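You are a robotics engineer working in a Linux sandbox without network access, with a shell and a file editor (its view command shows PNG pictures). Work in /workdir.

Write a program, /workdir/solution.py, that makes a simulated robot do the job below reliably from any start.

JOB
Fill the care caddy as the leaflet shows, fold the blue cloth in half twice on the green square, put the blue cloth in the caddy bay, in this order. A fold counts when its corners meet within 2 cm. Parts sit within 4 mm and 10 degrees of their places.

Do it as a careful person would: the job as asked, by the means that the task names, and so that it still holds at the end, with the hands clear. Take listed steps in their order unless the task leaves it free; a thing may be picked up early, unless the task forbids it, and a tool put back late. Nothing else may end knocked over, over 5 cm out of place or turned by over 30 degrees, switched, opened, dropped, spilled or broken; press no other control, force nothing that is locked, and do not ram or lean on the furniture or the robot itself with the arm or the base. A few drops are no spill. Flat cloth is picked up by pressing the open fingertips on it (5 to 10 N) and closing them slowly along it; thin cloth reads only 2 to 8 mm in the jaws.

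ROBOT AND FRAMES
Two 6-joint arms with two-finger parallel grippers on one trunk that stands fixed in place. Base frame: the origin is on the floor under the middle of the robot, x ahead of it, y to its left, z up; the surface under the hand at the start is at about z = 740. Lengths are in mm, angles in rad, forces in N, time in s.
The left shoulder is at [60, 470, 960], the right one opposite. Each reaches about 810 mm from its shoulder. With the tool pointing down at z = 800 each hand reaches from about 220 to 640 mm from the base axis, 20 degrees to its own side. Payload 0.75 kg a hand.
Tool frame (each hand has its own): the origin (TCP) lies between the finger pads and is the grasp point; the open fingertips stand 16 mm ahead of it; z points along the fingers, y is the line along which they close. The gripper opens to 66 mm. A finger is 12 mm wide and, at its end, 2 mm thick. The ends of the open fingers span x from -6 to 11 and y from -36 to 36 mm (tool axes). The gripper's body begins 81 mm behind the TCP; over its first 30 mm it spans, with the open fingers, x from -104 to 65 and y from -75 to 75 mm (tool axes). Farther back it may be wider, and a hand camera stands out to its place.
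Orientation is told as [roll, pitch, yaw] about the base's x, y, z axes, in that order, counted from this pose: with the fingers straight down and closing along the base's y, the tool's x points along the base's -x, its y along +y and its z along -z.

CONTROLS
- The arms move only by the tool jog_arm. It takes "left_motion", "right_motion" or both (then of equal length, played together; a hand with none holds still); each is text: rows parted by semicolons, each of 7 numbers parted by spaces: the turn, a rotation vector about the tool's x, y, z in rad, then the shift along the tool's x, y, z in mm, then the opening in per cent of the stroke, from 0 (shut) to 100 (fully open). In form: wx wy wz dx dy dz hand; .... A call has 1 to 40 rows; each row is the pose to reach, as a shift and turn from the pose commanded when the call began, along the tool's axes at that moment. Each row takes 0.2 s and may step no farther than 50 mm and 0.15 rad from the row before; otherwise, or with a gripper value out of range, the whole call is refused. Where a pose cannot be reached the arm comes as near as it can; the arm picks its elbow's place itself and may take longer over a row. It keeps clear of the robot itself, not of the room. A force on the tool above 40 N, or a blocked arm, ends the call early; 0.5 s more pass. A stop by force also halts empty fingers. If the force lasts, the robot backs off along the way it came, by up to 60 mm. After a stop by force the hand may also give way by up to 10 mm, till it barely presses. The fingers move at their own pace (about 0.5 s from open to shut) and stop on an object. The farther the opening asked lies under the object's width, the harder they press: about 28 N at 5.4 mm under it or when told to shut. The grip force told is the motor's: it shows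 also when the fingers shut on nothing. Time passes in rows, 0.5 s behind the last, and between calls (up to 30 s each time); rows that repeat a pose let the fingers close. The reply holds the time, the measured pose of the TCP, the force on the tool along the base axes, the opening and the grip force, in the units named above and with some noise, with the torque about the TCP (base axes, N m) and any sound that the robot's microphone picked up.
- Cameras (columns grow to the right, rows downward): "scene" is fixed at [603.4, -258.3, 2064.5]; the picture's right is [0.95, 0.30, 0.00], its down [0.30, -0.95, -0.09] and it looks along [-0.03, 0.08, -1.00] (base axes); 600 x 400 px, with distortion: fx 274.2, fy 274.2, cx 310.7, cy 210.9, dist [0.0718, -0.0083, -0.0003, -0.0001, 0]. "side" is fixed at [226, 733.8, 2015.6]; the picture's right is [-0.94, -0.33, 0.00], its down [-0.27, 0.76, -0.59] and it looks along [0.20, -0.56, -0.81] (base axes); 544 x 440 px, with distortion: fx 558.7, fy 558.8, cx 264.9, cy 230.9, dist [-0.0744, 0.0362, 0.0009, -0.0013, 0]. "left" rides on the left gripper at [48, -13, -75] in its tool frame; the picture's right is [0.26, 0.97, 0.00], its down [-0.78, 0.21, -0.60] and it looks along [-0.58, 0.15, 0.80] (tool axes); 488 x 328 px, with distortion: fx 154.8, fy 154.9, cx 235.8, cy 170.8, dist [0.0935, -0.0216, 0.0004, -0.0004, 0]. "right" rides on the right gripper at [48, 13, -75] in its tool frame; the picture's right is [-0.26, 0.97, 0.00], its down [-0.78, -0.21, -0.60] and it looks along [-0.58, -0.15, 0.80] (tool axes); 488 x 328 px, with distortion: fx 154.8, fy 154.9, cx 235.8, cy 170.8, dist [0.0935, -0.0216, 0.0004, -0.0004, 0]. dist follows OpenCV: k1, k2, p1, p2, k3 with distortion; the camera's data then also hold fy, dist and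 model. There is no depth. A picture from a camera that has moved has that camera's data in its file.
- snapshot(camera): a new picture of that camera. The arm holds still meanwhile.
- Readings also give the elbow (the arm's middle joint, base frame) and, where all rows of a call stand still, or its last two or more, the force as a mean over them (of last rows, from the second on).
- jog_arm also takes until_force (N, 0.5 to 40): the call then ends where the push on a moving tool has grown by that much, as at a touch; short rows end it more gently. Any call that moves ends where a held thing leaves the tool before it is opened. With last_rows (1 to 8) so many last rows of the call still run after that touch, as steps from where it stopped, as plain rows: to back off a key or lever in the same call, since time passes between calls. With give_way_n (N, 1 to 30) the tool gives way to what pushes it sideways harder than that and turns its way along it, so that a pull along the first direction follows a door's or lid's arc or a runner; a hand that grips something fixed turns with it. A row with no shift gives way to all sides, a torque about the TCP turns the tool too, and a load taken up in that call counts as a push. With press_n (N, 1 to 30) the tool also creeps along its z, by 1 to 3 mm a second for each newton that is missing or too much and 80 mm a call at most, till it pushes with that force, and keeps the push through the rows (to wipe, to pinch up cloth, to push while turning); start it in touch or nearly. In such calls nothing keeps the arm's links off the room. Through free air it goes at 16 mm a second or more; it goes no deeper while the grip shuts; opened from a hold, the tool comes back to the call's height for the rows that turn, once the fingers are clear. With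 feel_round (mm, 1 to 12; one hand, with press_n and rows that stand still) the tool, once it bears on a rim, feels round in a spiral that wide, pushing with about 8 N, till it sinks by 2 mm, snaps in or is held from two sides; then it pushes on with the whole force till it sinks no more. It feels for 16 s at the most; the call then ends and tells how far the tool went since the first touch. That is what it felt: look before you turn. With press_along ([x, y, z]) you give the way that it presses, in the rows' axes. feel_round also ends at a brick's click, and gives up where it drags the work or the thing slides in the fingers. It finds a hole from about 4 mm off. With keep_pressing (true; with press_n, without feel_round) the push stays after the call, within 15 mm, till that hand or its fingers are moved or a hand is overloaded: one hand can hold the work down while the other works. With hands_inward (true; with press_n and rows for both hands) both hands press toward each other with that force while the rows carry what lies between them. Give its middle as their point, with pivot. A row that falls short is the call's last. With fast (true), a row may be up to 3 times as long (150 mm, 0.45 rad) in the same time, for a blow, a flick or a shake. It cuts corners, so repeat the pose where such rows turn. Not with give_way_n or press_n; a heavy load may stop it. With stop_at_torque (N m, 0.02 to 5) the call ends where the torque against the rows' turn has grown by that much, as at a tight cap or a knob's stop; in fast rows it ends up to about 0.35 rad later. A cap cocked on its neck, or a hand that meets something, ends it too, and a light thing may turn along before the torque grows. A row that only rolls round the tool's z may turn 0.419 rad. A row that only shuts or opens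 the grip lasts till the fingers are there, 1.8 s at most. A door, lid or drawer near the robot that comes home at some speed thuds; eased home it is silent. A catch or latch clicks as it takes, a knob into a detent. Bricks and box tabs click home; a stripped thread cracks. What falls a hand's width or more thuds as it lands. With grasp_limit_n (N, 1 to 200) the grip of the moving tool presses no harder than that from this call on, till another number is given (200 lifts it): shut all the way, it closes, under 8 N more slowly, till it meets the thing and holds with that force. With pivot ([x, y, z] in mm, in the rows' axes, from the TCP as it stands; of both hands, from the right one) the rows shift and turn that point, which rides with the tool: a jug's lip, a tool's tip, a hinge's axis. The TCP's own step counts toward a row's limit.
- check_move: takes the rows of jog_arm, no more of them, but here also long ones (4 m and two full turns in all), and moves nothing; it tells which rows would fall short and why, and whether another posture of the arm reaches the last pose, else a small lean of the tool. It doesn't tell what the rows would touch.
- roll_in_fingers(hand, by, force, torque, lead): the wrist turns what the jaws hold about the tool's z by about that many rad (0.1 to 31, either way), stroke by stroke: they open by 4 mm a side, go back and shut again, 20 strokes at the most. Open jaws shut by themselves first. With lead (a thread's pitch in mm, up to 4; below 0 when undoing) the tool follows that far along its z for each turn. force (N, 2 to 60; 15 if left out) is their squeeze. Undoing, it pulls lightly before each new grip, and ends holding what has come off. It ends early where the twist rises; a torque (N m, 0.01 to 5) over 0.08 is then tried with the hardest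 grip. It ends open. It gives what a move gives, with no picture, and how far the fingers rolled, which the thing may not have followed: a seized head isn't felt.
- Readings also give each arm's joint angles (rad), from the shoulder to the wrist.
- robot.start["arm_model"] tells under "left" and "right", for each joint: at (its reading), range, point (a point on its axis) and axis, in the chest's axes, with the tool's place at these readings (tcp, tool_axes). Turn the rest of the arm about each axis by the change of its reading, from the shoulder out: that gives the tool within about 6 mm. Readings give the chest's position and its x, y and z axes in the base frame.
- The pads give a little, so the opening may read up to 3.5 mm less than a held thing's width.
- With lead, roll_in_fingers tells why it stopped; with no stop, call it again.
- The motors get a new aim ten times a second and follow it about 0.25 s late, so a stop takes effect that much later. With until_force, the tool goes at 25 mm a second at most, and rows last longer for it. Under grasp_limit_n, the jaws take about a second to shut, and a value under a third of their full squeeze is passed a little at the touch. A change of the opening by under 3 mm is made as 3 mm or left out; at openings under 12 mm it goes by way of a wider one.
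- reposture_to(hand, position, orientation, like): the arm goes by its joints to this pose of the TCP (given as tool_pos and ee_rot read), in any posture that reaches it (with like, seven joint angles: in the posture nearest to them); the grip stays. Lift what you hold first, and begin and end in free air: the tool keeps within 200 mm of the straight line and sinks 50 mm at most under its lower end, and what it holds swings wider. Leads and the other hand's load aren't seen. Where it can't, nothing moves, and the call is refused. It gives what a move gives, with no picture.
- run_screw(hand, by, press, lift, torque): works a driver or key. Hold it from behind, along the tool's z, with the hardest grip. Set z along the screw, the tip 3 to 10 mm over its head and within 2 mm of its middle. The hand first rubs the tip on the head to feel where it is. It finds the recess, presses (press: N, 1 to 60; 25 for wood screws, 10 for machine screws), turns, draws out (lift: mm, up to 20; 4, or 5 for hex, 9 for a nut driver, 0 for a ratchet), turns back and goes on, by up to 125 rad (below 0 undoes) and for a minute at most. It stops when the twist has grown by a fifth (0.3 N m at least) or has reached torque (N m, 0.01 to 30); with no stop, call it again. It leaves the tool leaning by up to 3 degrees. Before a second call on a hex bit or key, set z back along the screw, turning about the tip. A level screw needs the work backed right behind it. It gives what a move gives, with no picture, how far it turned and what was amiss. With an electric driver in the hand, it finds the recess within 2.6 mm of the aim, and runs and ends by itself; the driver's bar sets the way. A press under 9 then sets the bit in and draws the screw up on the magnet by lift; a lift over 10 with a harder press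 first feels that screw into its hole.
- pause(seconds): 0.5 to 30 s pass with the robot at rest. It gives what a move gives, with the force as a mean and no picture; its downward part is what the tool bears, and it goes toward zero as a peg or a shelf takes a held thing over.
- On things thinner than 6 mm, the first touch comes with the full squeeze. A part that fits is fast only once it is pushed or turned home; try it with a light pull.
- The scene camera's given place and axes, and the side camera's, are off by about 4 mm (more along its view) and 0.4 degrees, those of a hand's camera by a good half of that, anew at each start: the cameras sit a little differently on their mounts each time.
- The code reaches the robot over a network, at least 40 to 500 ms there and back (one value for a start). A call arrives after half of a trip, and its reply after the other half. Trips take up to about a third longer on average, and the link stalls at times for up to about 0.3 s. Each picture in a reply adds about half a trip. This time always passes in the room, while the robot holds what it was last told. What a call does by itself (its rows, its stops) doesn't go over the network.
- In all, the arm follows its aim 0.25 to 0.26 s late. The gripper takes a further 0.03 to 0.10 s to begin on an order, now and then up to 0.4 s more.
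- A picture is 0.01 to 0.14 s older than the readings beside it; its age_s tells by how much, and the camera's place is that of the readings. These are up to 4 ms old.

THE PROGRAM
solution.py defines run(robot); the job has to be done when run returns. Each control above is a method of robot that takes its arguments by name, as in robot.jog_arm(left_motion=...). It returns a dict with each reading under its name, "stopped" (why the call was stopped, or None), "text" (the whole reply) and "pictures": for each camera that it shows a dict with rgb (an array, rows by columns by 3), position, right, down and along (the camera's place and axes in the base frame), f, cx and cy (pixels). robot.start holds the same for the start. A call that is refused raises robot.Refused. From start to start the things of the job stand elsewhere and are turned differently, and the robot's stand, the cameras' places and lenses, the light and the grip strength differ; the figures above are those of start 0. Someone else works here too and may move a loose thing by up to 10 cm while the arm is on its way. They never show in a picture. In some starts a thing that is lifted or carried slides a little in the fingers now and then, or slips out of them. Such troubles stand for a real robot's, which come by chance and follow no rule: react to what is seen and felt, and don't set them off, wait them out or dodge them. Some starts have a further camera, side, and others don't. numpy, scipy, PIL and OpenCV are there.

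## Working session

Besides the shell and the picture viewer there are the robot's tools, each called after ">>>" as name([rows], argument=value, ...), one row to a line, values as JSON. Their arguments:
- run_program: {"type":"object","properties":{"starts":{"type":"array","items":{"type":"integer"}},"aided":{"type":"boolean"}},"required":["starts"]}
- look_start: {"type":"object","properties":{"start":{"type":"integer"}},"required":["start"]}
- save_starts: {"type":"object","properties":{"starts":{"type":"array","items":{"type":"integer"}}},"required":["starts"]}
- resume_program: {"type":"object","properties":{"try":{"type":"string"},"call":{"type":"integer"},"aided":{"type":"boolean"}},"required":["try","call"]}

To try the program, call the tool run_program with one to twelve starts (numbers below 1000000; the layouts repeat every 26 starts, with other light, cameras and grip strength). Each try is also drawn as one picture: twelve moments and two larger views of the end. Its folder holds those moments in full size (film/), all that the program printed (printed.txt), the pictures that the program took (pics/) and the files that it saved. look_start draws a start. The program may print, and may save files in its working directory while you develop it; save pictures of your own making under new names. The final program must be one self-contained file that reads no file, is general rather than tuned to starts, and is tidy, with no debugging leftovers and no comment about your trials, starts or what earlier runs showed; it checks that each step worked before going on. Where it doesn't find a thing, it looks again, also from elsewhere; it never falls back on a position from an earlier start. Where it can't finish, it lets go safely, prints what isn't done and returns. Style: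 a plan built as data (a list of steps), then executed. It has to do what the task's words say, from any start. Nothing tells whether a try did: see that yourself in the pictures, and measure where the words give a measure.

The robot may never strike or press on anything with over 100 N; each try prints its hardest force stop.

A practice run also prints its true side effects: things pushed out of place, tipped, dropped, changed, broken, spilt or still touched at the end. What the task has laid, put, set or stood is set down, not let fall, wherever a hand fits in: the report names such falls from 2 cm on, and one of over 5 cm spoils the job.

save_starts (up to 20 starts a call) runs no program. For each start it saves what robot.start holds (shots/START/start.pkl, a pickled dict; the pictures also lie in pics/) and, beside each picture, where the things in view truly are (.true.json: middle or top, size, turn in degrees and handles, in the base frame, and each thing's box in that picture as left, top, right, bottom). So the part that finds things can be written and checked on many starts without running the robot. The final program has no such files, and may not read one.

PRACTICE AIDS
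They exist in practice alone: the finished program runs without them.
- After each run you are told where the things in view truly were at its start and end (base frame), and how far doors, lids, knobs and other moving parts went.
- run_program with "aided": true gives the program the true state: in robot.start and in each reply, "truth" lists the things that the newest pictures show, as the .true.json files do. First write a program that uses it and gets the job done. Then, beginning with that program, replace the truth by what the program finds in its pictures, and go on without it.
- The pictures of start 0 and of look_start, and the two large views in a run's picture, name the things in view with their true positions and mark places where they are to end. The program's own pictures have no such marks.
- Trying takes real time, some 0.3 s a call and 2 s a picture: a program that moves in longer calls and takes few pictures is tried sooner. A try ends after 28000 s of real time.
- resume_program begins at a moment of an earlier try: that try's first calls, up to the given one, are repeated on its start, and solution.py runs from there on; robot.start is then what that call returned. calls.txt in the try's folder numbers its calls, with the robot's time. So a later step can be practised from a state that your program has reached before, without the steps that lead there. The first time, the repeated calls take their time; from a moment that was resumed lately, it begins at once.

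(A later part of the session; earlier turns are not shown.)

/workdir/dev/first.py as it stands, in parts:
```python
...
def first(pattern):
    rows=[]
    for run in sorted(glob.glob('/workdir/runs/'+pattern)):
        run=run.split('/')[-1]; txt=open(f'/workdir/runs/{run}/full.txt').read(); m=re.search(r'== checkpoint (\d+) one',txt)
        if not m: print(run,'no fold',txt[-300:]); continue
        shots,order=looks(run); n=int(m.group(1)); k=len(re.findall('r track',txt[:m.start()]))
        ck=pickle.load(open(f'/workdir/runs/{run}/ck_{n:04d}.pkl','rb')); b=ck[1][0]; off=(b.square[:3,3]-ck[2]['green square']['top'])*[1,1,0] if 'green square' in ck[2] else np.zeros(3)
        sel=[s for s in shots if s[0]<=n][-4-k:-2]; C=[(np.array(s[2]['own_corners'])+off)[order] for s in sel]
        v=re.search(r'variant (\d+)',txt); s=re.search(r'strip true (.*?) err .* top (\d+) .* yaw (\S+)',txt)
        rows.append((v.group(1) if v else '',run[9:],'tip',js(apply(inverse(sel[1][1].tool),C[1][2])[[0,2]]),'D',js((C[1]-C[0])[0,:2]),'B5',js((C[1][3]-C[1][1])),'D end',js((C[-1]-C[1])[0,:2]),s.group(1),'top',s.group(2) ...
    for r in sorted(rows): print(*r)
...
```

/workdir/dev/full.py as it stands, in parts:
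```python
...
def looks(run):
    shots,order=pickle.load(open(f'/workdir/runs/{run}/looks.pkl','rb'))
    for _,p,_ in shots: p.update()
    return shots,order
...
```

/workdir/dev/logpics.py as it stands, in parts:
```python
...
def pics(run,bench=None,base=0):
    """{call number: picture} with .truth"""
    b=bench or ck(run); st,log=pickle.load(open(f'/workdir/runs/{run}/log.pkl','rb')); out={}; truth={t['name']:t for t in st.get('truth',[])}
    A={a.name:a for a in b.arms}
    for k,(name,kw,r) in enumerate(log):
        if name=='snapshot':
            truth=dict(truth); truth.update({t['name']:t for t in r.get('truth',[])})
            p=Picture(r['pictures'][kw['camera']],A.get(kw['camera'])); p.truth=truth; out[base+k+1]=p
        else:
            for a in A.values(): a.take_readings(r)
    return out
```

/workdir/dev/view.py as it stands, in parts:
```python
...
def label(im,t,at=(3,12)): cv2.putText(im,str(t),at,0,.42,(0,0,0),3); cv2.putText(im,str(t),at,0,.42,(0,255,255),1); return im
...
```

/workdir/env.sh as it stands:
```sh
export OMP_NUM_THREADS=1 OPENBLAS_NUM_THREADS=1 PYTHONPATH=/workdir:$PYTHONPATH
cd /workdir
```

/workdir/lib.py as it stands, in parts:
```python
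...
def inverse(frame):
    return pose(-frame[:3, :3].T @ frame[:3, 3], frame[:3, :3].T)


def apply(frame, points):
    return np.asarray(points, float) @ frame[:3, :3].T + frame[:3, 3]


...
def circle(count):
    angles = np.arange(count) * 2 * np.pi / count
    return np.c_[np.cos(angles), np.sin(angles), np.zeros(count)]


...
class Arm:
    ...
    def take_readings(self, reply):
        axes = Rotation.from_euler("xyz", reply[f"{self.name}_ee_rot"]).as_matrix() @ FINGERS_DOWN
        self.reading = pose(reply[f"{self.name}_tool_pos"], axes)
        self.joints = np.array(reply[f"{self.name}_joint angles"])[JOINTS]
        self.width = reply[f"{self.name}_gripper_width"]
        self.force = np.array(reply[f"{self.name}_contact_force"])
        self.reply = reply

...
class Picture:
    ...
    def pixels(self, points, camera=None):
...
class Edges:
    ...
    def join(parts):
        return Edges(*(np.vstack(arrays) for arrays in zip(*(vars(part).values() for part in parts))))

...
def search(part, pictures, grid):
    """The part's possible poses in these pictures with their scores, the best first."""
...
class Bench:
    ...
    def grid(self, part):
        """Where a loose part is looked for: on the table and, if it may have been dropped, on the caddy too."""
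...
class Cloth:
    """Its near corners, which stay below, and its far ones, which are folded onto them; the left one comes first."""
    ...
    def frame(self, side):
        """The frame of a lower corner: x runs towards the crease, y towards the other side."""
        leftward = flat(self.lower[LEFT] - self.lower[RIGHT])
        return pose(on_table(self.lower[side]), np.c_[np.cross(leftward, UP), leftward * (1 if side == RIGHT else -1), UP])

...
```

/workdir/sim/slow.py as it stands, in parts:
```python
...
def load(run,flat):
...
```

>>> run_program(starts=[1253,1255,1256,1272,1279,1281,1282,1298,1305,1307,1308,1324], aided=true)

```text
start 1253: the program ran to its end; ended at 238 s after 105 calls; force stops 0; side effects: none; picture: runs/122_start1253/film.png
truly, at the start (base frame, mm): grease tub middle [310.0, 216.0, 764.0], turned 100.0 degrees; oil bottle middle [394.0, -87.0, 785.0], turned 147.0 degrees; red nozzle brush middle [308.0, -87.0, 793.0], turned -75.0 degrees; yellow nozzle brush middle [391.0, -194.0, 793.0], turned -64.0 degrees; purple nozzle brush middle [361.0, 33.0, 793.0], turned -57.0 degrees; grease tub lid middle [294.0, 75.0, 746.0], turned 90.0 degrees; oil bottle cap middle [338.0, -228.0, 749.0], turned 133.0 degrees; blue cloth middle [576.0, -182.0, 741.0], its own corners [[425.0, -46.0, 751.0], [438.0, -324.0, 741.0], [720.0, -314.0, 741.0], [704.0, -33.0, 743.0]], 100% lying open; green square top [577.0, -565.0, 740.0], turned 90.0 degrees; caddy bay top [512.0, 50.0, 744.0], turned 90.0 degrees; care caddy middle [512.0, 105.0, 750.0], turned -90.0 degrees
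truly, at the end (base frame, mm): grease tub middle [310.0, 216.0, 764.0], turned 100.0 degrees; oil bottle middle [394.0, -87.0, 785.0], turned 147.0 degrees; red nozzle brush middle [308.0, -87.0, 793.0], turned -75.0 degrees; yellow nozzle brush middle [391.0, -194.0, 793.0], turned -64.0 degrees; purple nozzle brush middle [361.0, 33.0, 793.0], turned -57.0 degrees; grease tub lid middle [294.0, 75.0, 746.0], turned 90.0 degrees; oil bottle cap middle [338.0, -228.0, 749.0], turned 133.0 degrees; blue cloth middle [411.0, -514.0, 745.0], its own corners [[345.0, -579.0, 746.0], [344.0, -576.0, 741.0], [359.0, -580.0, 742.0], [346.0, -585.0, 745.0]], 27% lying open; green square top [577.0, -565.0, 740.0], turned 90.0 degrees; caddy bay top [512.0, 50.0, 744.0], turned 90.0 degrees; seal tin middle [472.0, 667.0, 750.0], turned -78.0 degrees; fuse carton middle [562.0, 663.0, 750.0], turned -96.0 degrees; filter cartridge middle [652.0, 668.0, 750.0], turned -90.0 degrees; care caddy middle [512.0, 105.0, 750.0], turned -90.0 degrees
truly, parts that move: white spares box right front ear turns from 90 (shut) to 0 (open) degrees: -0 at the start, -0 to -0 on the way, -0 at the end

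start 1255: the program ran to its end; ended at 271 s after 113 calls; force stops 0; side effects: none; picture: runs/122_start1255/film.png
truly, at the start (base frame, mm): grease tub middle [356.0, 228.0, 764.0], turned 39.0 degrees; oil bottle middle [407.0, 60.0, 785.0], turned 23.0 degrees; red nozzle brush middle [392.0, -102.0, 793.0], turned -92.0 degrees; yellow nozzle brush middle [427.0, -226.0, 793.0], turned -94.0 degrees; purple nozzle brush middle [388.0, -36.0, 793.0], turned -79.0 degrees; grease tub lid middle [385.0, 130.0, 746.0], turned -162.0 degrees; oil bottle cap middle [409.0, -152.0, 749.0], turned 113.0 degrees; blue cloth middle [618.0, -195.0, 741.0], its own corners [[468.0, -53.0, 741.0], [476.0, -334.0, 741.0], [759.0, -332.0, 741.0], [752.0, -51.0, 743.0]], 100% lying open; green square top [627.0, -565.0, 740.0], turned 90.0 degrees; caddy bay top [562.0, 50.0, 744.0], turned 90.0 degrees; care caddy middle [562.0, 105.0, 750.0], turned -90.0 degrees
truly, at the end (base frame, mm): grease tub middle [356.0, 228.0, 764.0], turned 39.0 degrees; oil bottle middle [407.0, 60.0, 785.0], turned 23.0 degrees; red nozzle brush middle [392.0, -102.0, 793.0], turned -92.0 degrees; yellow nozzle brush middle [427.0, -226.0, 793.0], turned -94.0 degrees; purple nozzle brush middle [388.0, -36.0, 793.0], turned -79.0 degrees; grease tub lid middle [385.0, 130.0, 746.0], turned -162.0 degrees; oil bottle cap middle [409.0, -152.0, 749.0], turned 113.0 degrees; blue cloth middle [409.0, -538.0, 748.0], its own corners [[339.0, -587.0, 750.0], [311.0, -572.0, 741.0], [325.0, -567.0, 743.0], [340.0, -587.0, 747.0]], 29% lying open; green square top [627.0, -565.0, 740.0], turned 90.0 degrees; caddy bay top [562.0, 50.0, 744.0], turned 90.0 degrees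; seal tin middle [522.0, 667.0, 750.0], turned -78.0 degrees; fuse carton middle [612.0, 663.0, 750.0], turned -96.0 degrees; white spares box right front ear middle [530.0, 770.0, 741.0], turned to -0.0 degrees (shut 90.0, open 0.0)
truly, parts that move: white spares box right front ear turns from 90 (shut) to 0 (open) degrees: -0 at the start, -0 to -0 on the way, -0 at the end

start 1256: the program ran to its end; ended at 282 s after 107 calls; force stops 0; side effects: none; picture: runs/122_start1256/film.png
truly, at the start (base frame, mm): grease tub middle [379.0, 282.0, 764.0], turned 115.0 degrees; oil bottle middle [372.0, -158.0, 785.0], turned 141.0 degrees; red nozzle brush middle [346.0, 0.0, 793.0], turned -84.0 degrees; yellow nozzle brush middle [412.0, -78.0, 793.0], turned -108.0 degrees; purple nozzle brush middle [459.0, -55.0, 793.0], turned -61.0 degrees; grease tub lid middle [375.0, 120.0, 746.0], turned 73.0 degrees; oil bottle cap middle [383.0, 200.0, 749.0], turned 123.0 degrees; blue cloth middle [621.0, -150.0, 741.0], its own corners [[481.0, 1.0, 741.0], [470.0, -280.0, 741.0], [753.0, -296.0, 741.0], [764.0, -15.0, 743.0]], 100% lying open; green square top [627.0, -515.0, 740.0], turned 90.0 degrees; caddy bay top [562.0, 100.0, 744.0], turned 90.0 degrees; care caddy middle [562.0, 155.0, 750.0], turned -90.0 degrees
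truly, at the end (base frame, mm): grease tub middle [379.0, 282.0, 764.0], turned 115.0 degrees; oil bottle middle [372.0, -158.0, 785.0], turned 141.0 degrees; red nozzle brush middle [346.0, 0.0, 793.0], turned -84.0 degrees; yellow nozzle brush middle [412.0, -78.0, 793.0], turned -108.0 degrees; purple nozzle brush middle [459.0, -55.0, 793.0], turned -61.0 degrees; grease tub lid middle [375.0, 120.0, 746.0], turned 73.0 degrees; oil bottle cap middle [383.0, 200.0, 749.0], turned 123.0 degrees; blue cloth middle [419.0, -506.0, 749.0], its own corners [[348.0, -351.0, 748.0], [352.0, -605.0, 741.0], [364.0, -592.0, 743.0], [374.0, -596.0, 756.0]], 38% lying open; green square top [627.0, -515.0, 740.0], turned 90.0 degrees; caddy bay top [562.0, 100.0, 744.0], turned 90.0 degrees; seal tin middle [522.0, 717.0, 750.0], turned -78.0 degrees; care caddy middle [562.0, 155.0, 750.0], turned -90.0 degrees
the second fold did not come out square

start 1272: the program ran to its end; ended at 239 s after 99 calls; force stops 0; side effects: none; picture: runs/122_start1272/film.png
truly, at the start (base frame, mm): grease tub middle [373.0, 199.0, 764.0], turned 75.0 degrees; oil bottle middle [365.0, 24.0, 785.0], turned -178.0 degrees; red nozzle brush middle [331.0, -69.0, 793.0], turned -57.0 degrees; yellow nozzle brush middle [345.0, -159.0, 793.0], turned -97.0 degrees; purple nozzle brush middle [284.0, -88.0, 793.0], turned -58.0 degrees; grease tub lid middle [318.0, 100.0, 746.0], turned 104.0 degrees; oil bottle cap middle [329.0, -208.0, 749.0], turned 140.0 degrees; blue cloth middle [506.0, -219.0, 741.0], its own corners [[357.0, -76.0, 741.0], [363.0, -357.0, 741.0], [646.0, -356.0, 741.0], [641.0, -76.0, 743.0]], 100% lying open; green square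 top [577.0, -565.0, 740.0], turned 90.0 degrees; caddy bay top [512.0, 50.0, 744.0], turned 90.0 degrees; care caddy middle [512.0, 105.0, 750.0], turned -90.0 degrees
truly, at the end (base frame, mm): grease tub middle [373.0, 199.0, 764.0], turned 75.0 degrees; oil bottle middle [365.0, 24.0, 785.0], turned -178.0 degrees; red nozzle brush middle [331.0, -69.0, 793.0], turned -57.0 degrees; yellow nozzle brush middle [345.0, -159.0, 793.0], turned -97.0 degrees; purple nozzle brush middle [284.0, -88.0, 793.0], turned -58.0 degrees; grease tub lid middle [318.0, 100.0, 746.0], turned 104.0 degrees; oil bottle cap middle [329.0, -205.0, 749.0], turned 98.0 degrees; blue cloth middle [391.0, -498.0, 749.0], its own corners [[278.0, -406.0, 741.0], [343.0, -597.0, 741.0], [351.0, -592.0, 743.0], [363.0, -581.0, 759.0]], 36% lying open; green square top [577.0, -565.0, 740.0], turned 90.0 degrees; caddy bay top [512.0, 50.0, 744.0], turned 90.0 degrees; filter cartridge middle [652.0, 668.0, 750.0], turned -90.0 degrees; care caddy middle [512.0, 105.0, 750.0], turned -90.0 degrees
truly, parts that move: white spares box right front ear turns from 90 (shut) to 0 (open) degrees: -0 at the start, -0 to -0 on the way, -0 at the end
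the second fold did not come out square

start 1279: the program ran to its end; ended at 261 s after 106 calls; force stops 0; side effects: none; picture: runs/122_start1279/film.png
truly, at the start (base frame, mm): grease tub middle [309.0, 216.0, 764.0], turned 100.0 degrees; oil bottle middle [394.0, -87.0, 785.0], turned 147.0 degrees; red nozzle brush middle [308.0, -86.0, 793.0], turned -75.0 degrees; yellow nozzle brush middle [391.0, -194.0, 793.0], turned -64.0 degrees; purple nozzle brush middle [361.0, 33.0, 793.0], turned -57.0 degrees; grease tub lid middle [294.0, 75.0, 746.0], turned 90.0 degrees; oil bottle cap middle [338.0, -228.0, 749.0], turned 133.0 degrees; blue cloth middle [576.0, -181.0, 741.0], its own corners [[425.0, -46.0, 751.0], [438.0, -324.0, 741.0], [721.0, -313.0, 741.0], [704.0, -33.0, 743.0]], 100% lying open; green square top [577.0, -565.0, 740.0], turned 90.0 degrees; caddy bay top [512.0, 50.0, 744.0], turned 90.0 degrees; care caddy middle [512.0, 105.0, 750.0], turned -90.0 degrees
truly, at the end (base frame, mm): grease tub middle [309.0, 216.0, 764.0], turned 100.0 degrees; oil bottle middle [394.0, -87.0, 785.0], turned 147.0 degrees; red nozzle brush middle [308.0, -86.0, 793.0], turned -75.0 degrees; yellow nozzle brush middle [391.0, -194.0, 793.0], turned -64.0 degrees; purple nozzle brush middle [361.0, 33.0, 793.0], turned -57.0 degrees; grease tub lid middle [294.0, 75.0, 746.0], turned 90.0 degrees; oil bottle cap middle [338.0, -228.0, 749.0], turned 133.0 degrees; blue cloth middle [401.0, -546.0, 747.0], its own corners [[339.0, -604.0, 746.0], [326.0, -591.0, 741.0], [334.0, -604.0, 743.0], [330.0, -595.0, 756.0]], 28% lying open; green square top [577.0, -565.0, 740.0], turned 90.0 degrees; caddy bay top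 [512.0, 50.0, 744.0], turned 90.0 degrees; seal tin middle [472.0, 668.0, 750.0], turned -78.0 degrees; fuse carton middle [562.0, 663.0, 750.0], turned -96.0 degrees; white spares box right front ear middle [479.0, 771.0, 741.0], turned to -0.0 degrees (shut 90.0, open 0.0); care caddy middle [512.0, 105.0, 750.0], turned -90.0 degrees; filter cartridge middle [652.0, 668.0, 750.0], turned -90.0 degrees
truly, parts that move: white spares box right front ear turns from 90 (shut) to 0 (open) degrees: -0 at the start, -0 to -0 on the way, -0 at the end

start 1281: the program ran to its end; ended at 302 s after 109 calls; force stops 0; side effects: none; picture: runs/122_start1281/film.png
truly, at the start (base frame, mm): grease tub middle [356.0, 228.0, 764.0], turned 39.0 degrees; oil bottle middle [407.0, 61.0, 785.0], turned 23.0 degrees; red nozzle brush middle [393.0, -102.0, 793.0], turned -92.0 degrees; yellow nozzle brush middle [428.0, -225.0, 793.0], turned -94.0 degrees; purple nozzle brush middle [388.0, -36.0, 793.0], turned -79.0 degrees; grease tub lid middle [385.0, 130.0, 746.0], turned -162.0 degrees; oil bottle cap middle [409.0, -152.0, 749.0], turned 113.0 degrees; blue cloth middle [618.0, -195.0, 741.0], its own corners [[468.0, -53.0, 741.0], [476.0, -334.0, 741.0], [759.0, -331.0, 741.0], [752.0, -50.0, 743.0]], 100% lying open; green square top [627.0, -565.0, 740.0], turned 90.0 degrees; caddy bay top [562.0, 50.0, 744.0], turned 90.0 degrees; care caddy middle [562.0, 105.0, 750.0], turned -90.0 degrees
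truly, at the end (base frame, mm): grease tub middle [356.0, 228.0, 764.0], turned 39.0 degrees; oil bottle middle [407.0, 61.0, 785.0], turned 23.0 degrees; red nozzle brush middle [393.0, -102.0, 793.0], turned -92.0 degrees; yellow nozzle brush middle [428.0, -225.0, 793.0], turned -94.0 degrees; purple nozzle brush middle [388.0, -36.0, 793.0], turned -79.0 degrees; grease tub lid middle [385.0, 130.0, 746.0], turned -162.0 degrees; oil bottle cap middle [409.0, -152.0, 749.0], turned 113.0 degrees; blue cloth middle [414.0, -557.0, 745.0], its own corners [[344.0, -615.0, 753.0], [346.0, -616.0, 741.0], [356.0, -619.0, 742.0], [348.0, -618.0, 753.0]], 29% lying open; green square top [627.0, -565.0, 740.0], turned 90.0 degrees; caddy bay top [562.0, 50.0, 744.0], turned 90.0 degrees; seal tin middle [522.0, 668.0, 750.0], turned -78.0 degrees; fuse carton middle [612.0, 663.0, 750.0], turned -96.0 degrees
truly, parts that move: white spares box right front ear turns from 90 (shut) to 0 (open) degrees: -0 at the start, -0 to -0 on the way, -0 at the end

start 1282: the program ran to its end; ended at 269 s after 120 calls; force stops 0; side effects: none; picture: runs/122_start1282/film.png
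truly, at the start (base frame, mm): grease tub middle [379.0, 282.0, 764.0], turned 115.0 degrees; oil bottle middle [372.0, -158.0, 785.0], turned 141.0 degrees; red nozzle brush middle [346.0, 0.0, 793.0], turned -84.0 degrees; yellow nozzle brush middle [412.0, -78.0, 793.0], turned -108.0 degrees; purple nozzle brush middle [459.0, -55.0, 793.0], turned -61.0 degrees; grease tub lid middle [375.0, 120.0, 746.0], turned 73.0 degrees; oil bottle cap middle [383.0, 200.0, 749.0], turned 123.0 degrees; blue cloth middle [621.0, -150.0, 741.0], its own corners [[481.0, 1.0, 741.0], [470.0, -280.0, 741.0], [753.0, -296.0, 741.0], [764.0, -15.0, 743.0]], 100% lying open; green square top [627.0, -515.0, 740.0], turned 90.0 degrees; caddy bay top [562.0, 100.0, 744.0], turned 90.0 degrees
truly, at the end (base frame, mm): grease tub middle [379.0, 282.0, 764.0], turned 115.0 degrees; oil bottle middle [372.0, -158.0, 785.0], turned 141.0 degrees; red nozzle brush middle [346.0, 0.0, 793.0], turned -84.0 degrees; yellow nozzle brush middle [412.0, -78.0, 793.0], turned -108.0 degrees; purple nozzle brush middle [459.0, -55.0, 793.0], turned -61.0 degrees; grease tub lid middle [375.0, 120.0, 746.0], turned 73.0 degrees; oil bottle cap middle [383.0, 200.0, 749.0], turned 123.0 degrees; blue cloth middle [447.0, -522.0, 749.0], its own corners [[348.0, -426.0, 741.0], [397.0, -621.0, 741.0], [409.0, -618.0, 743.0], [415.0, -604.0, 761.0]], 35% lying open; green square top [627.0, -515.0, 740.0], turned 90.0 degrees; caddy bay top [562.0, 100.0, 744.0], turned 90.0 degrees; seal tin middle [522.0, 717.0, 750.0], turned -78.0 degrees; care caddy middle [562.0, 155.0, 750.0], turned -90.0 degrees; fuse carton middle [612.0, 713.0, 750.0], turned -96.0 degrees
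the second fold did not come out square

start 1298: the program ran to its end; ended at 234 s after 100 calls; force stops 0; side effects: none; picture: runs/122_start1298/film.png
truly, at the start (base frame, mm): grease tub middle [373.0, 199.0, 764.0], turned 75.0 degrees; oil bottle middle [365.0, 24.0, 785.0], turned -178.0 degrees; red nozzle brush middle [331.0, -69.0, 793.0], turned -57.0 degrees; yellow nozzle brush middle [345.0, -159.0, 793.0], turned -97.0 degrees; purple nozzle brush middle [284.0, -88.0, 793.0], turned -58.0 degrees; grease tub lid middle [318.0, 100.0, 746.0], turned 104.0 degrees; oil bottle cap middle [329.0, -208.0, 749.0], turned 140.0 degrees; blue cloth middle [506.0, -219.0, 741.0], its own corners [[357.0, -76.0, 741.0], [363.0, -357.0, 741.0], [646.0, -356.0, 741.0], [641.0, -76.0, 743.0]], 100% lying open; green square top [577.0, -565.0, 740.0], turned 90.0 degrees; caddy bay top [512.0, 50.0, 744.0], turned 90.0 degrees; care caddy middle [512.0, 105.0, 750.0], turned -90.0 degrees
truly, at the end (base frame, mm): grease tub middle [373.0, 199.0, 764.0], turned 75.0 degrees; oil bottle middle [365.0, 24.0, 785.0], turned -178.0 degrees; red nozzle brush middle [331.0, -69.0, 793.0], turned -57.0 degrees; yellow nozzle brush middle [345.0, -159.0, 793.0], turned -97.0 degrees; purple nozzle brush middle [284.0, -88.0, 793.0], turned -58.0 degrees; grease tub lid middle [318.0, 100.0, 746.0], turned 104.0 degrees; oil bottle cap middle [329.0, -205.0, 749.0], turned 98.0 degrees; blue cloth middle [402.0, -522.0, 747.0], its own corners [[346.0, -583.0, 748.0], [336.0, -587.0, 741.0], [345.0, -589.0, 743.0], [345.0, -585.0, 756.0]], 28% lying open; green square top [577.0, -565.0, 740.0], turned 90.0 degrees; caddy bay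 top [512.0, 50.0, 744.0], turned 90.0 degrees; seal tin middle [472.0, 667.0, 750.0], turned -78.0 degrees; fuse carton middle [562.0, 663.0, 750.0], turned -96.0 degrees; white spares box right front ear middle [480.0, 770.0, 741.0], turned to -0.0 degrees (shut 90.0, open 0.0); filter cartridge middle [652.0, 668.0, 750.0], turned -90.0 degrees; care caddy middle [512.0, 105.0, 750.0], turned -90.0 degrees
truly, parts that move: white spares box right front ear turns from 90 (shut) to 0 (open) degrees: -0 at the start, -0 to -0 on the way, -0 at the end

start 1305: the program ran to its end; ended at 239 s after 110 calls; force stops 0; side effects: none; picture: runs/122_start1305/film.png
truly, at the start (base frame, mm): grease tub middle [310.0, 216.0, 764.0], turned 100.0 degrees; oil bottle middle [394.0, -87.0, 785.0], turned 147.0 degrees; red nozzle brush middle [308.0, -87.0, 793.0], turned -75.0 degrees; yellow nozzle brush middle [391.0, -194.0, 793.0], turned -64.0 degrees; purple nozzle brush middle [361.0, 33.0, 793.0], turned -57.0 degrees; grease tub lid middle [294.0, 75.0, 746.0], turned 90.0 degrees; oil bottle cap middle [338.0, -228.0, 749.0], turned 133.0 degrees; blue cloth middle [576.0, -182.0, 741.0], its own corners [[425.0, -46.0, 751.0], [438.0, -324.0, 741.0], [720.0, -314.0, 741.0], [704.0, -33.0, 743.0]], 100% lying open; green square top [577.0, -565.0, 740.0], turned 90.0 degrees; caddy bay top [512.0, 50.0, 744.0], turned 90.0 degrees; care caddy middle [512.0, 105.0, 750.0], turned -90.0 degrees
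truly, at the end (base frame, mm): grease tub middle [310.0, 216.0, 764.0], turned 100.0 degrees; oil bottle middle [394.0, -87.0, 785.0], turned 147.0 degrees; red nozzle brush middle [308.0, -87.0, 793.0], turned -75.0 degrees; yellow nozzle brush middle [391.0, -194.0, 793.0], turned -64.0 degrees; purple nozzle brush middle [361.0, 33.0, 793.0], turned -57.0 degrees; grease tub lid middle [294.0, 75.0, 746.0], turned 90.0 degrees; oil bottle cap middle [338.0, -228.0, 749.0], turned 133.0 degrees; blue cloth middle [412.0, -478.0, 749.0], its own corners [[347.0, -545.0, 751.0], [346.0, -560.0, 741.0], [359.0, -534.0, 743.0], [373.0, -554.0, 750.0]], 27% lying open; green square top [577.0, -565.0, 740.0], turned 90.0 degrees; caddy bay top [512.0, 50.0, 744.0], turned 90.0 degrees; fuse carton middle [562.0, 663.0, 750.0], turned -96.0 degrees; filter cartridge middle [652.0, 668.0, 750.0], turned -90.0 degrees; care caddy middle [512.0, 105.0, 750.0], turned -90.0 degrees
truly, parts that move: white spares box right front ear turns from 90 (shut) to 0 (open) degrees: -0 at the start, -0 to -0 on the way, -0 at the end

start 1307: the program ran to its end; ended at 279 s after 111 calls; force stops 0; side effects: none; picture: runs/122_start1307/film.png
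truly, at the start (base frame, mm): grease tub middle [356.0, 228.0, 764.0], turned 39.0 degrees; oil bottle middle [407.0, 60.0, 785.0], turned 23.0 degrees; red nozzle brush middle [392.0, -102.0, 793.0], turned -92.0 degrees; yellow nozzle brush middle [427.0, -226.0, 793.0], turned -94.0 degrees; purple nozzle brush middle [388.0, -36.0, 793.0], turned -79.0 degrees; grease tub lid middle [385.0, 130.0, 746.0], turned -162.0 degrees; oil bottle cap middle [409.0, -152.0, 749.0], turned 113.0 degrees; blue cloth middle [618.0, -195.0, 741.0], its own corners [[468.0, -53.0, 741.0], [476.0, -334.0, 741.0], [759.0, -332.0, 741.0], [752.0, -51.0, 743.0]], 100% lying open; green square top [627.0, -565.0, 740.0], turned 90.0 degrees; caddy bay top [562.0, 50.0, 744.0], turned 90.0 degrees; care caddy middle [562.0, 105.0, 750.0], turned -90.0 degrees
truly, at the end (base frame, mm): grease tub middle [356.0, 228.0, 764.0], turned 39.0 degrees; oil bottle middle [407.0, 60.0, 785.0], turned 23.0 degrees; red nozzle brush middle [392.0, -102.0, 793.0], turned -92.0 degrees; yellow nozzle brush middle [427.0, -226.0, 793.0], turned -94.0 degrees; purple nozzle brush middle [388.0, -36.0, 793.0], turned -79.0 degrees; grease tub lid middle [385.0, 130.0, 746.0], turned -162.0 degrees; oil bottle cap middle [409.0, -152.0, 749.0], turned 113.0 degrees; blue cloth middle [416.0, -566.0, 748.0], its own corners [[354.0, -624.0, 752.0], [347.0, -623.0, 741.0], [348.0, -629.0, 741.0], [353.0, -611.0, 754.0]], 27% lying open; green square top [627.0, -565.0, 740.0], turned 90.0 degrees; caddy bay top [562.0, 50.0, 744.0], turned 90.0 degrees; seal tin middle [522.0, 667.0, 750.0], turned -78.0 degrees; white spares box right front ear middle [530.0, 770.0, 741.0], turned to -0.0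 degrees (shut 90.0, open 0.0)
truly, parts that move: white spares box right front ear turns from 90 (shut) to 0 (open) degrees: -0 at the start, -0 to -0 on the way, -0 at the end

start 1308: the program ran to its end; ended at 265 s after 99 calls; force stops 0; side effects: none; picture: runs/122_start1308/film.png
truly, at the start (base frame, mm): grease tub middle [379.0, 282.0, 764.0], turned 115.0 degrees; oil bottle middle [372.0, -158.0, 785.0], turned 141.0 degrees; red nozzle brush middle [346.0, 0.0, 793.0], turned -84.0 degrees; yellow nozzle brush middle [412.0, -78.0, 793.0], turned -108.0 degrees; purple nozzle brush middle [459.0, -55.0, 793.0], turned -61.0 degrees; grease tub lid middle [375.0, 120.0, 746.0], turned 73.0 degrees; oil bottle cap middle [383.0, 200.0, 749.0], turned 123.0 degrees; blue cloth middle [621.0, -150.0, 741.0], its own corners [[481.0, 1.0, 741.0], [470.0, -280.0, 741.0], [753.0, -296.0, 741.0], [764.0, -15.0, 743.0]], 100% lying open; green square top [627.0, -515.0, 740.0], turned 90.0 degrees; caddy bay top [562.0, 100.0, 744.0], turned 90.0 degrees; care caddy middle [562.0, 155.0, 750.0], turned -90.0 degrees
truly, at the end (base frame, mm): grease tub middle [379.0, 282.0, 764.0], turned 115.0 degrees; oil bottle middle [372.0, -158.0, 785.0], turned 141.0 degrees; red nozzle brush middle [346.0, 0.0, 793.0], turned -84.0 degrees; yellow nozzle brush middle [412.0, -78.0, 793.0], turned -108.0 degrees; purple nozzle brush middle [459.0, -55.0, 793.0], turned -61.0 degrees; grease tub lid middle [375.0, 120.0, 746.0], turned 73.0 degrees; oil bottle cap middle [383.0, 200.0, 749.0], turned 123.0 degrees; blue cloth middle [409.0, -557.0, 751.0], its own corners [[351.0, -614.0, 750.0], [347.0, -614.0, 741.0],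 [345.0, -616.0, 743.0], [341.0, -608.0, 758.0]], 28% lying open; green square top [627.0, -515.0, 740.0], turned 90.0 degrees; caddy bay top [562.0, 100.0, 744.0], turned 90.0 degrees; seal tin middle [522.0, 717.0, 750.0], turned -78.0 degrees; care caddy middle [562.0, 155.0, 750.0], turned -90.0 degrees; fuse carton middle [612.0, 713.0, 750.0], turned -96.0 degrees

start 1324: the program ran to its end; ended at 246 s after 97 calls; force stops 0; side effects: none; picture: runs/122_start1324/film.png
truly, at the start (base frame, mm): grease tub middle [373.0, 199.0, 764.0], turned 75.0 degrees; oil bottle middle [365.0, 24.0, 785.0], turned -178.0 degrees; red nozzle brush middle [331.0, -69.0, 793.0], turned -57.0 degrees; yellow nozzle brush middle [345.0, -159.0, 793.0], turned -97.0 degrees; purple nozzle brush middle [284.0, -88.0, 793.0], turned -58.0 degrees; grease tub lid middle [318.0, 100.0, 746.0], turned 104.0 degrees; oil bottle cap middle [329.0, -208.0, 749.0], turned 140.0 degrees; blue cloth middle [506.0, -219.0, 741.0], its own corners [[357.0, -76.0, 741.0], [363.0, -357.0, 741.0], [646.0, -356.0, 741.0], [641.0, -76.0, 743.0]], 100% lying open; green square top [577.0, -565.0, 740.0], turned 90.0 degrees; caddy bay top [512.0, 50.0, 744.0], turned 90.0 degrees; care caddy middle [512.0, 105.0, 750.0], turned -90.0 degrees; caddy leaflet middle [747.0, 32.0, 873.0], turned -91.0 degrees
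truly, at the end (base frame, mm): grease tub middle [373.0, 199.0, 764.0], turned 75.0 degrees; oil bottle middle [365.0, 24.0, 785.0], turned -178.0 degrees; red nozzle brush middle [331.0, -69.0, 793.0], turned -57.0 degrees; yellow nozzle brush middle [345.0, -159.0, 793.0], turned -97.0 degrees; purple nozzle brush middle [284.0, -88.0, 793.0], turned -58.0 degrees; grease tub lid middle [318.0, 100.0, 746.0], turned 104.0 degrees; oil bottle cap middle [329.0, -205.0, 749.0], turned 98.0 degrees; blue cloth middle [404.0, -533.0, 747.0], its own corners [[349.0, -598.0, 748.0], [336.0, -589.0, 741.0], [334.0, -594.0, 742.0], [332.0, -583.0, 755.0]], 27% lying open; green square top [577.0, -565.0, 740.0], turned 90.0 degrees; caddy bay top [512.0, 50.0, 744.0], turned 90.0 degrees; fuse carton middle [562.0, 663.0, 750.0], turned -96.0 degrees; filter cartridge middle [652.0, 668.0, 750.0], turned -90.0 degrees; care caddy middle [512.0, 105.0, 750.0], turned -90.0 degrees
truly, parts that move: white spares box right front ear turns from 90 (shut) to 0 (open) degrees: -0 at the start, -0 to -0 on the way, -0 at the end
```

```bash
cd /workdir; . ./env.sh; cat > /tmp/r1.py <<'E'
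import glob,re,sys
for d in sorted(glob.glob('/workdir/runs/%s_*'%sys.argv[1]),key=lambda r:int(r.split('start')[1])):
    t=open(d+'/full.txt').read(); v=re.search(r'variant (\d+)',t); out=[d.split('start')[1],'V'+(v.group(1) if v else '')]
    for l in t.split('\n'):
        for pat,f in ((r'pull B5 (\S+)','B5%s'),(r'pinch width (\S+)','w%s'),(r'strip true (A \S+ B \S+) .*DC (\d+) top (\d+) \S+ yaw (\S+)','| %s DC%s top%s y%s'),(r'R fix (\S)','FIX%s'),(r'R (lost\S*)','%s')):
            m=re.search(pat,l)
            if m: out.append(f%m.groups())
        m=re.search(r'stack spread (\d+)/\d+ DCAB (\S+)',l)
        if m:
            D,C,A,B=eval(m.group(2)); out.append('=> %s AD[%d,%d] mid[%d,%d]'%(m.group(1),A[0]-D[0],A[1]-D[1],(A[0]+D[0])/2,(A[1]+D[1])/2))
        if l.startswith('Stopped') or 'Error' in l: out.append(l[:70])
    print(' '.join(out))
E
python /tmp/r1.py 122
```

```text
1253 V0 w2.0 B5[15,-5] | A [15,7] B [14,-4] DC282 top18 y7 w2.5 => 16 AD[0,-6] mid[-6,-4]
1255 V0 w1.6 B5[35,-21] B5[29,-14] B5[26,-10] B5[13,13] | A [13,16] B [13,12] DC281 top30 y0 w2.6 => 33 AD[1,0] mid[21,-18]
1256 V0 w2.3 B5[31,-17] B5[26,-10] B5[12,15] | A [17,19] B [13,15] DC281 top31 y2 w1.7 => 254 AD[26,-246] mid[3,125]
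1272 V0 w1.8 B5[9,6] | A [22,1] B [9,5] DC282 top17 y10 w2.2 => 202 AD[85,-174] mid[-26,101]
1279 V1 w1.8 B5[10,-8] | A [6,15] B [10,-8] DC281 top24 y-3 w2.5 => 18 AD[-9,8] mid[4,-2]
1281 V1 w1.9 B5[13,-5] | A [13,6] B [11,-3] DC280 top17 y3 w3.6 => 13 AD[4,-2] mid[-5,1]
1282 V1 w1.9 B5[21,-8] B5[13,9] | A [21,4] B [12,3] DC282 top18 y10 | A [21,3] B [13,3] DC282 top18 y9 w1.9 => 201 AD[67,-178] mid[-21,105]
1298 V1 w2.0 B5[13,-4] | A [14,3] B [9,-2] DC281 top16 y5 w5.5 => 11 AD[-2,-2] mid[5,4]
1305 V2 w1.8 B5[28,-13] B5[23,-4] B5[16,26] | A [35,12] B [15,26] DC282 top42 y5 w3.2 => 29 AD[26,-9] mid[7,-2]
1307 V2 w1.9 B5[5,-5] | A [7,9] B [2,-3] DC281 top30 y-0 w4.3 => 19 AD[0,13] mid[6,8]
1308 V2 w2.0 B5[0,1] | A [1,8] B [-2,-1] DC281 top20 y-2 w2.4 => 12 AD[-10,6] mid[0,4]
1324 V2 w2.1 B5[1,4] | A [-13,28] B [-1,1] DC282 top23 y2 w1.8 => 23 AD[-17,14] mid[5,1]
```

```bash
cd /workdir; . ./env.sh; cat > /tmp/d3.py <<'E'
from dev.full import *
import sys,re
ims=[]
for run in sorted(glob.glob('/workdir/runs/'+sys.argv[1])):
    run=run.split('/')[-1]
    txt=open(f'/workdir/runs/{run}/full.txt').read(); m=re.search(r'== checkpoint (\d+) tidy',txt)
    if not m: continue
    shots,order=looks(run); n=int(m.group(1))
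    ck=pickle.load(open(f'/workdir/runs/{run}/ck_{n:04d}.pkl','rb')); b=ck[1][0]; off=(b.square[:3,3]-ck[2]['green square']['top'])*[1,1,0]
    t0=[s for s in shots if s[0]<=n][-1][2]; k,p,t=[s for s in shots if s[0]>n][0]
    C0,C=[(np.array(q['own_corners'])+off)[order] for q in (t0,t)]; F=Cloth(C0[:2].copy(),C0[2:].copy()).frame(LEFT); L=lambda q:js(apply(inverse(F),q))
    start,log=pickle.load(open(f'/workdir/runs/{run}/log.pkl','rb'))
    presses=[r for (name,kw,r) in log[n:k] if 'press_n' in kw]; arm=b.right; s=''
    for r in presses[:2]:
        arm.take_readings(r); T=arm.tool; f=[apply(T,TIP+[0,sg*arm.width/2,0]) for sg in (1,-1)]; f.sort(key=lambda q:apply(inverse(F),q)[0])
        s+=' out %s in %s F%.0f |'%(np.round(apply(inverse(F),f[0]),1),np.round(apply(inverse(F),f[1]),1),arm.force[2])
    print(run[9:],'A',L(C0[2]),s,'w',arm.width,'then D',L(C[0]),'A',L(C[2]))
    im=bgr(p)
    for q,l in zip(p.pixels(C),'DCAB'): cv2.putText(im,l,(int(q[0])+6,int(q[1])-6),0,.4,(0,255,255),1); cv2.circle(im,tuple(q.round().astype(int).tolist()),1,(0,0,255),-1)
    ims.append(label(np.ascontiguousarray(im[:230,60:440]),run[9:]))
grid(ims,4,'/tmp/a.png')
E
python /tmp/d3.py '122_*' | sed 's/\[ */[/g; s/  */ /g'
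```

```text
1253 A [15,7,3] out [-5.6 -8.2 0.4] in [37.2 33.7 4.9] F7 | out [37.9 32.3 2.9] in [39.7 34. 3.1] F8 | w 2.5 then D [60,72,98] A [59,71,119]
1255 A [13,16,3] out [-10.5 -8.3 -0. ] in [31.8 34.4 3.9] F4 | out [33.8 34.2 1.6] in [35.7 36.1 1.8] F12 | w 2.6 then D [63,70,103] A [61,72,109]
1256 A [17,19,3] out [-7.1 -9.5 0.1] in [34.6 32.8 4.6] F3 | out [35.7 32.5 1.6] in [36.9 33.7 1.8] F11 | w 1.7 then D [15,14,1] A [61,71,106]
1272 A [22,1,2] out [0.1 -13.6 -0.1] in [41. 29.8 4.3] F10 | out [41.7 29.9 2. ] in [43.2 31.5 2.2] F6 | w 2.2 then D [8,9,2] A [69,72,100]
1279 A [6,15,3] out [-9.7 -5.6 0.5] in [33.4 36. 4.8] F5 | out [33.7 34.3 2.8] in [35.5 36.1 3. ] F8 | w 2.5 then D [62,76,110] A [54,80,100]
1281 A [13,6,3] out [-7.4 -8.9 -0.7] in [35.1 33.5 3.7] F11 | out [36.1 32.7 0.8] in [38.6 35.2 1.1] F10 | w 3.6 then D [56,77,105] A [62,73,106]
1282 A [21,3,3] out [0.7 -12.7 0.6] in [41.9 30.3 4.8] F7 | out [43.1 30.6 2.3] in [44.4 32. 2.5] F10 | w 1.9 then D [15,13,2] A [69,70,98]
1298 A [14,3,3] out [-5.4 -11.3 0.6] in [36.6 31.4 4.8] F6 | out [35.9 31.6 2.1] in [39.7 35.5 2.5] F11 | w 5.5 then D [58,77,102] A [66,70,98]
1305 A [35,12,3] out [-2. -14.9 -0.4] in [39.4 27.7 3.9] F6 | out [41.6 26.8 1.9] in [43.8 29.2 2.2] F12 | w 3.2 then D [61,73,105] A [71,64,99]
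1307 A [7,9,3] out [-9.9 -6.1 -0. ] in [32.5 36.4 4.6] F7 | out [33.1 35.9 1.6] in [36.1 38.9 1.9] F14 | w 4.3 then D [61,73,96] A [54,78,97]
1308 A [1,8,3] out [-8.9 -10.4 0.1] in [32.7 32.4 4.2] F6 | out [33.6 33.1 1.6] in [35.3 34.8 1.8] F7 | w 2.4 then D [55,72,110] A [51,75,108]
1324 A [-13,28,1] out [-16.8 1. -1.5] in [26.4 42.5 2.8] F21 | out [26.3 43.2 0.8] in [27.6 44.4 0.9] F7 | w 1.8 then D [56,65,114] A [39,78,100]
```

View /tmp/a.png

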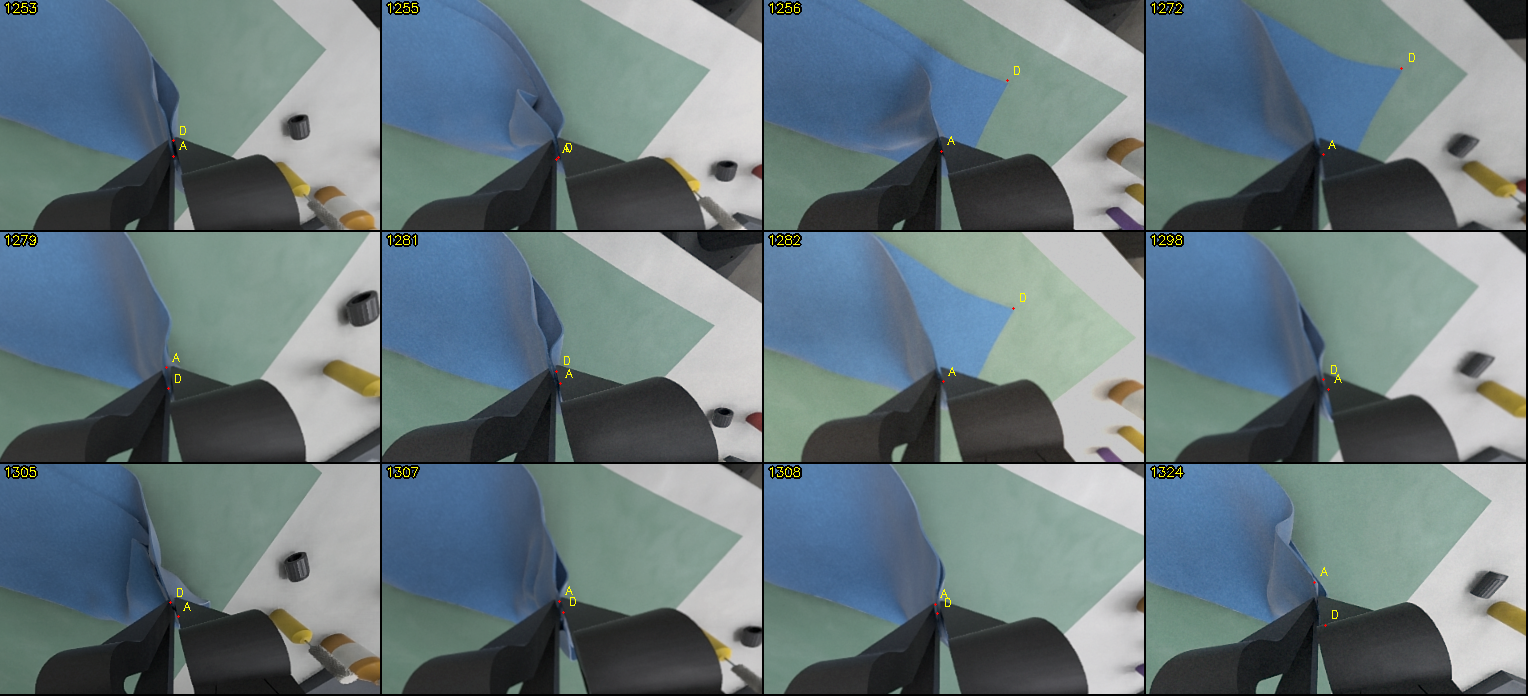

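```bash
cd /workdir; . ./env.sh; cat > /tmp/f6.py <<'E'
import glob,re,sys,numpy as np
rows=[]
for d in sorted(glob.glob('/workdir/runs/1[0-9][0-9]_*')+glob.glob('/workdir/runs/09[0-9]_*')):
    try: L=open(d+'/full.txt').read().split('\n')
    except: continue
    L=[l for l in L if re.search(r'R strip true|pinch width|R fix',l)]; n=0
    for i,l in enumerate(L):
        f=re.search(r'R fix (\S)',l)
        if not f or i+2>=len(L): continue
        n+=1; pat=r'R strip true A (\S+) B (\S+) seen .* DC (\d+) top (\d+)'
        m,k=re.search(pat,L[i-1]),re.search(pat,L[i+2])
        if not m or not k or n>1: continue
        g=eval(m.group(1 if f.group(1)=='A' else 2))
        rows.append((f.group(1),g[0],'%s %s A %s B %s t%s w%s -> A %s B %s DC %s t%s'%(d.split('/')[-1].replace('start',''),f.group(1),m.group(1),m.group(2),m.group(4),L[i+1].split()[-1],*k.groups())))
for *_,r in sorted(rows): print(r)
E
python /tmp/f6.py
```

```text
102_131 A A [-13,31] B [1,12] t37 w2.0 -> A [29,3] B [0,12] DC 276 t33
108_346 A A [-10,21] B [11,-17] t18 w1.9 -> A [5,6] B [3,-7] DC 275 t19
100_44 A A [-5,35] B [0,13] t41 w2.4 -> A [22,5] B [0,12] DC 273 t33
108_345 A A [-4,15] B [9,-12] t18 w2.6 -> A [7,14] B [6,-9] DC 272 t18
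103_53 A A [0,30] B [1,11] t39 w2.8 -> A [0,38] B [0,11] DC 242 t37
100_18 A A [4,22] B [4,11] t38 w2.2 -> A [16,7] B [3,11] DC 276 t33
100_24 A A [5,24] B [14,-1] t19 w2.3 -> A [14,4] B [11,1] DC 274 t17
116_952 A A [8,17] B [-3,1] t39 w3.6 -> A [20,11] B [-2,-2] DC 268 t32
102_138 A A [12,7] B [2,1] t18 w2.4 -> A [10,8] B [2,-1] DC 275 t19
102_122 A A [13,6] B [4,2] t16 w2.0 -> A [6,1] B [4,-3] DC 277 t18
102_112 A A [14,5] B [6,3] t16 w2.3 -> A [12,5] B [6,2] DC 277 t16
103_86 A A [18,15] B [5,12] t25 w2.8 -> A [17,0] B [2,7] DC 274 t17
100_8 A A [19,5] B [14,1] t19 w3.0 -> A [13,-7] B [16,-2] DC 260 t20
103_57 A A [19,5] B [-13,1] t43 w2.5 -> A [11,15] B [-13,-1] DC 275 t39
108_388 A A [21,9] B [19,-4] t21 w3.0 -> A [10,29] B [19,-4] DC 269 t21
116_946 A A [24,10] B [8,-1] t40 w3.4 -> A [0,37] B [8,-1] DC 244 t40
104_165 B A [-1,-6] B [-32,12] t18 w2.4 -> A [-5,-1] B [-20,15] DC 275 t18
108_382 B A [-3,6] B [-32,-4] t24 w1.9 -> A [-22,19] B [-16,-16] DC 276 t19
102_109 B A [13,-2] B [-27,10] t40 w2.3 -> A [-7,24] B [9,-3] DC 278 t39
108_371 B A [19,11] B [-20,-6] t39 w2.4 -> A [11,18] B [-9,-12] DC 274 t39
100_27 B A [-1,3] B [-19,6] t20 w2.9 -> A [-13,25] B [10,-12] DC 277 t19
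102_135 B A [17,1] B [-19,9] t35 w2.2 -> A [5,16] B [5,-3] DC 277 t36
103_102 B A [25,-2] B [-19,12] t38 w2.5 -> A [1,23] B [11,-11] DC 274 t39
102_148 B A [32,-1] B [-18,13] t35 w1.8 -> A [10,25] B [14,-17] DC 271 t35
102_154 B A [4,2] B [-14,8] t21 w2.0 -> A [3,3] B [8,7] DC 272 t20
100_34 B A [19,14] B [3,14] t25 w5.3 -> A [14,11] B [3,0] DC 269 t16
102_105 B A [11,11] B [19,-8] t20 w3.0 -> A [10,11] B [9,-4] DC 275 t25
116_163 B A [2,14] B [19,-10] t20 w1.8 -> A [-2,25] B [28,-15] DC 281 t18
116_956 B A [19,8] B [19,-6] t21 w3.6 -> A [18,11] B [15,9] DC 269 t23
116_169 B A [-1,16] B [20,-12] t19 w2.0 -> A [-6,23] B [20,-14] DC 282 t19
103_70 B A [14,18] B [29,18] t48 w2.8 -> A [9,24] B [-4,-7] DC 244 t48
103_59 B A [16,20] B [35,16] t52 w3.4 -> A [22,27] B [27,14] DC 279 t52
```

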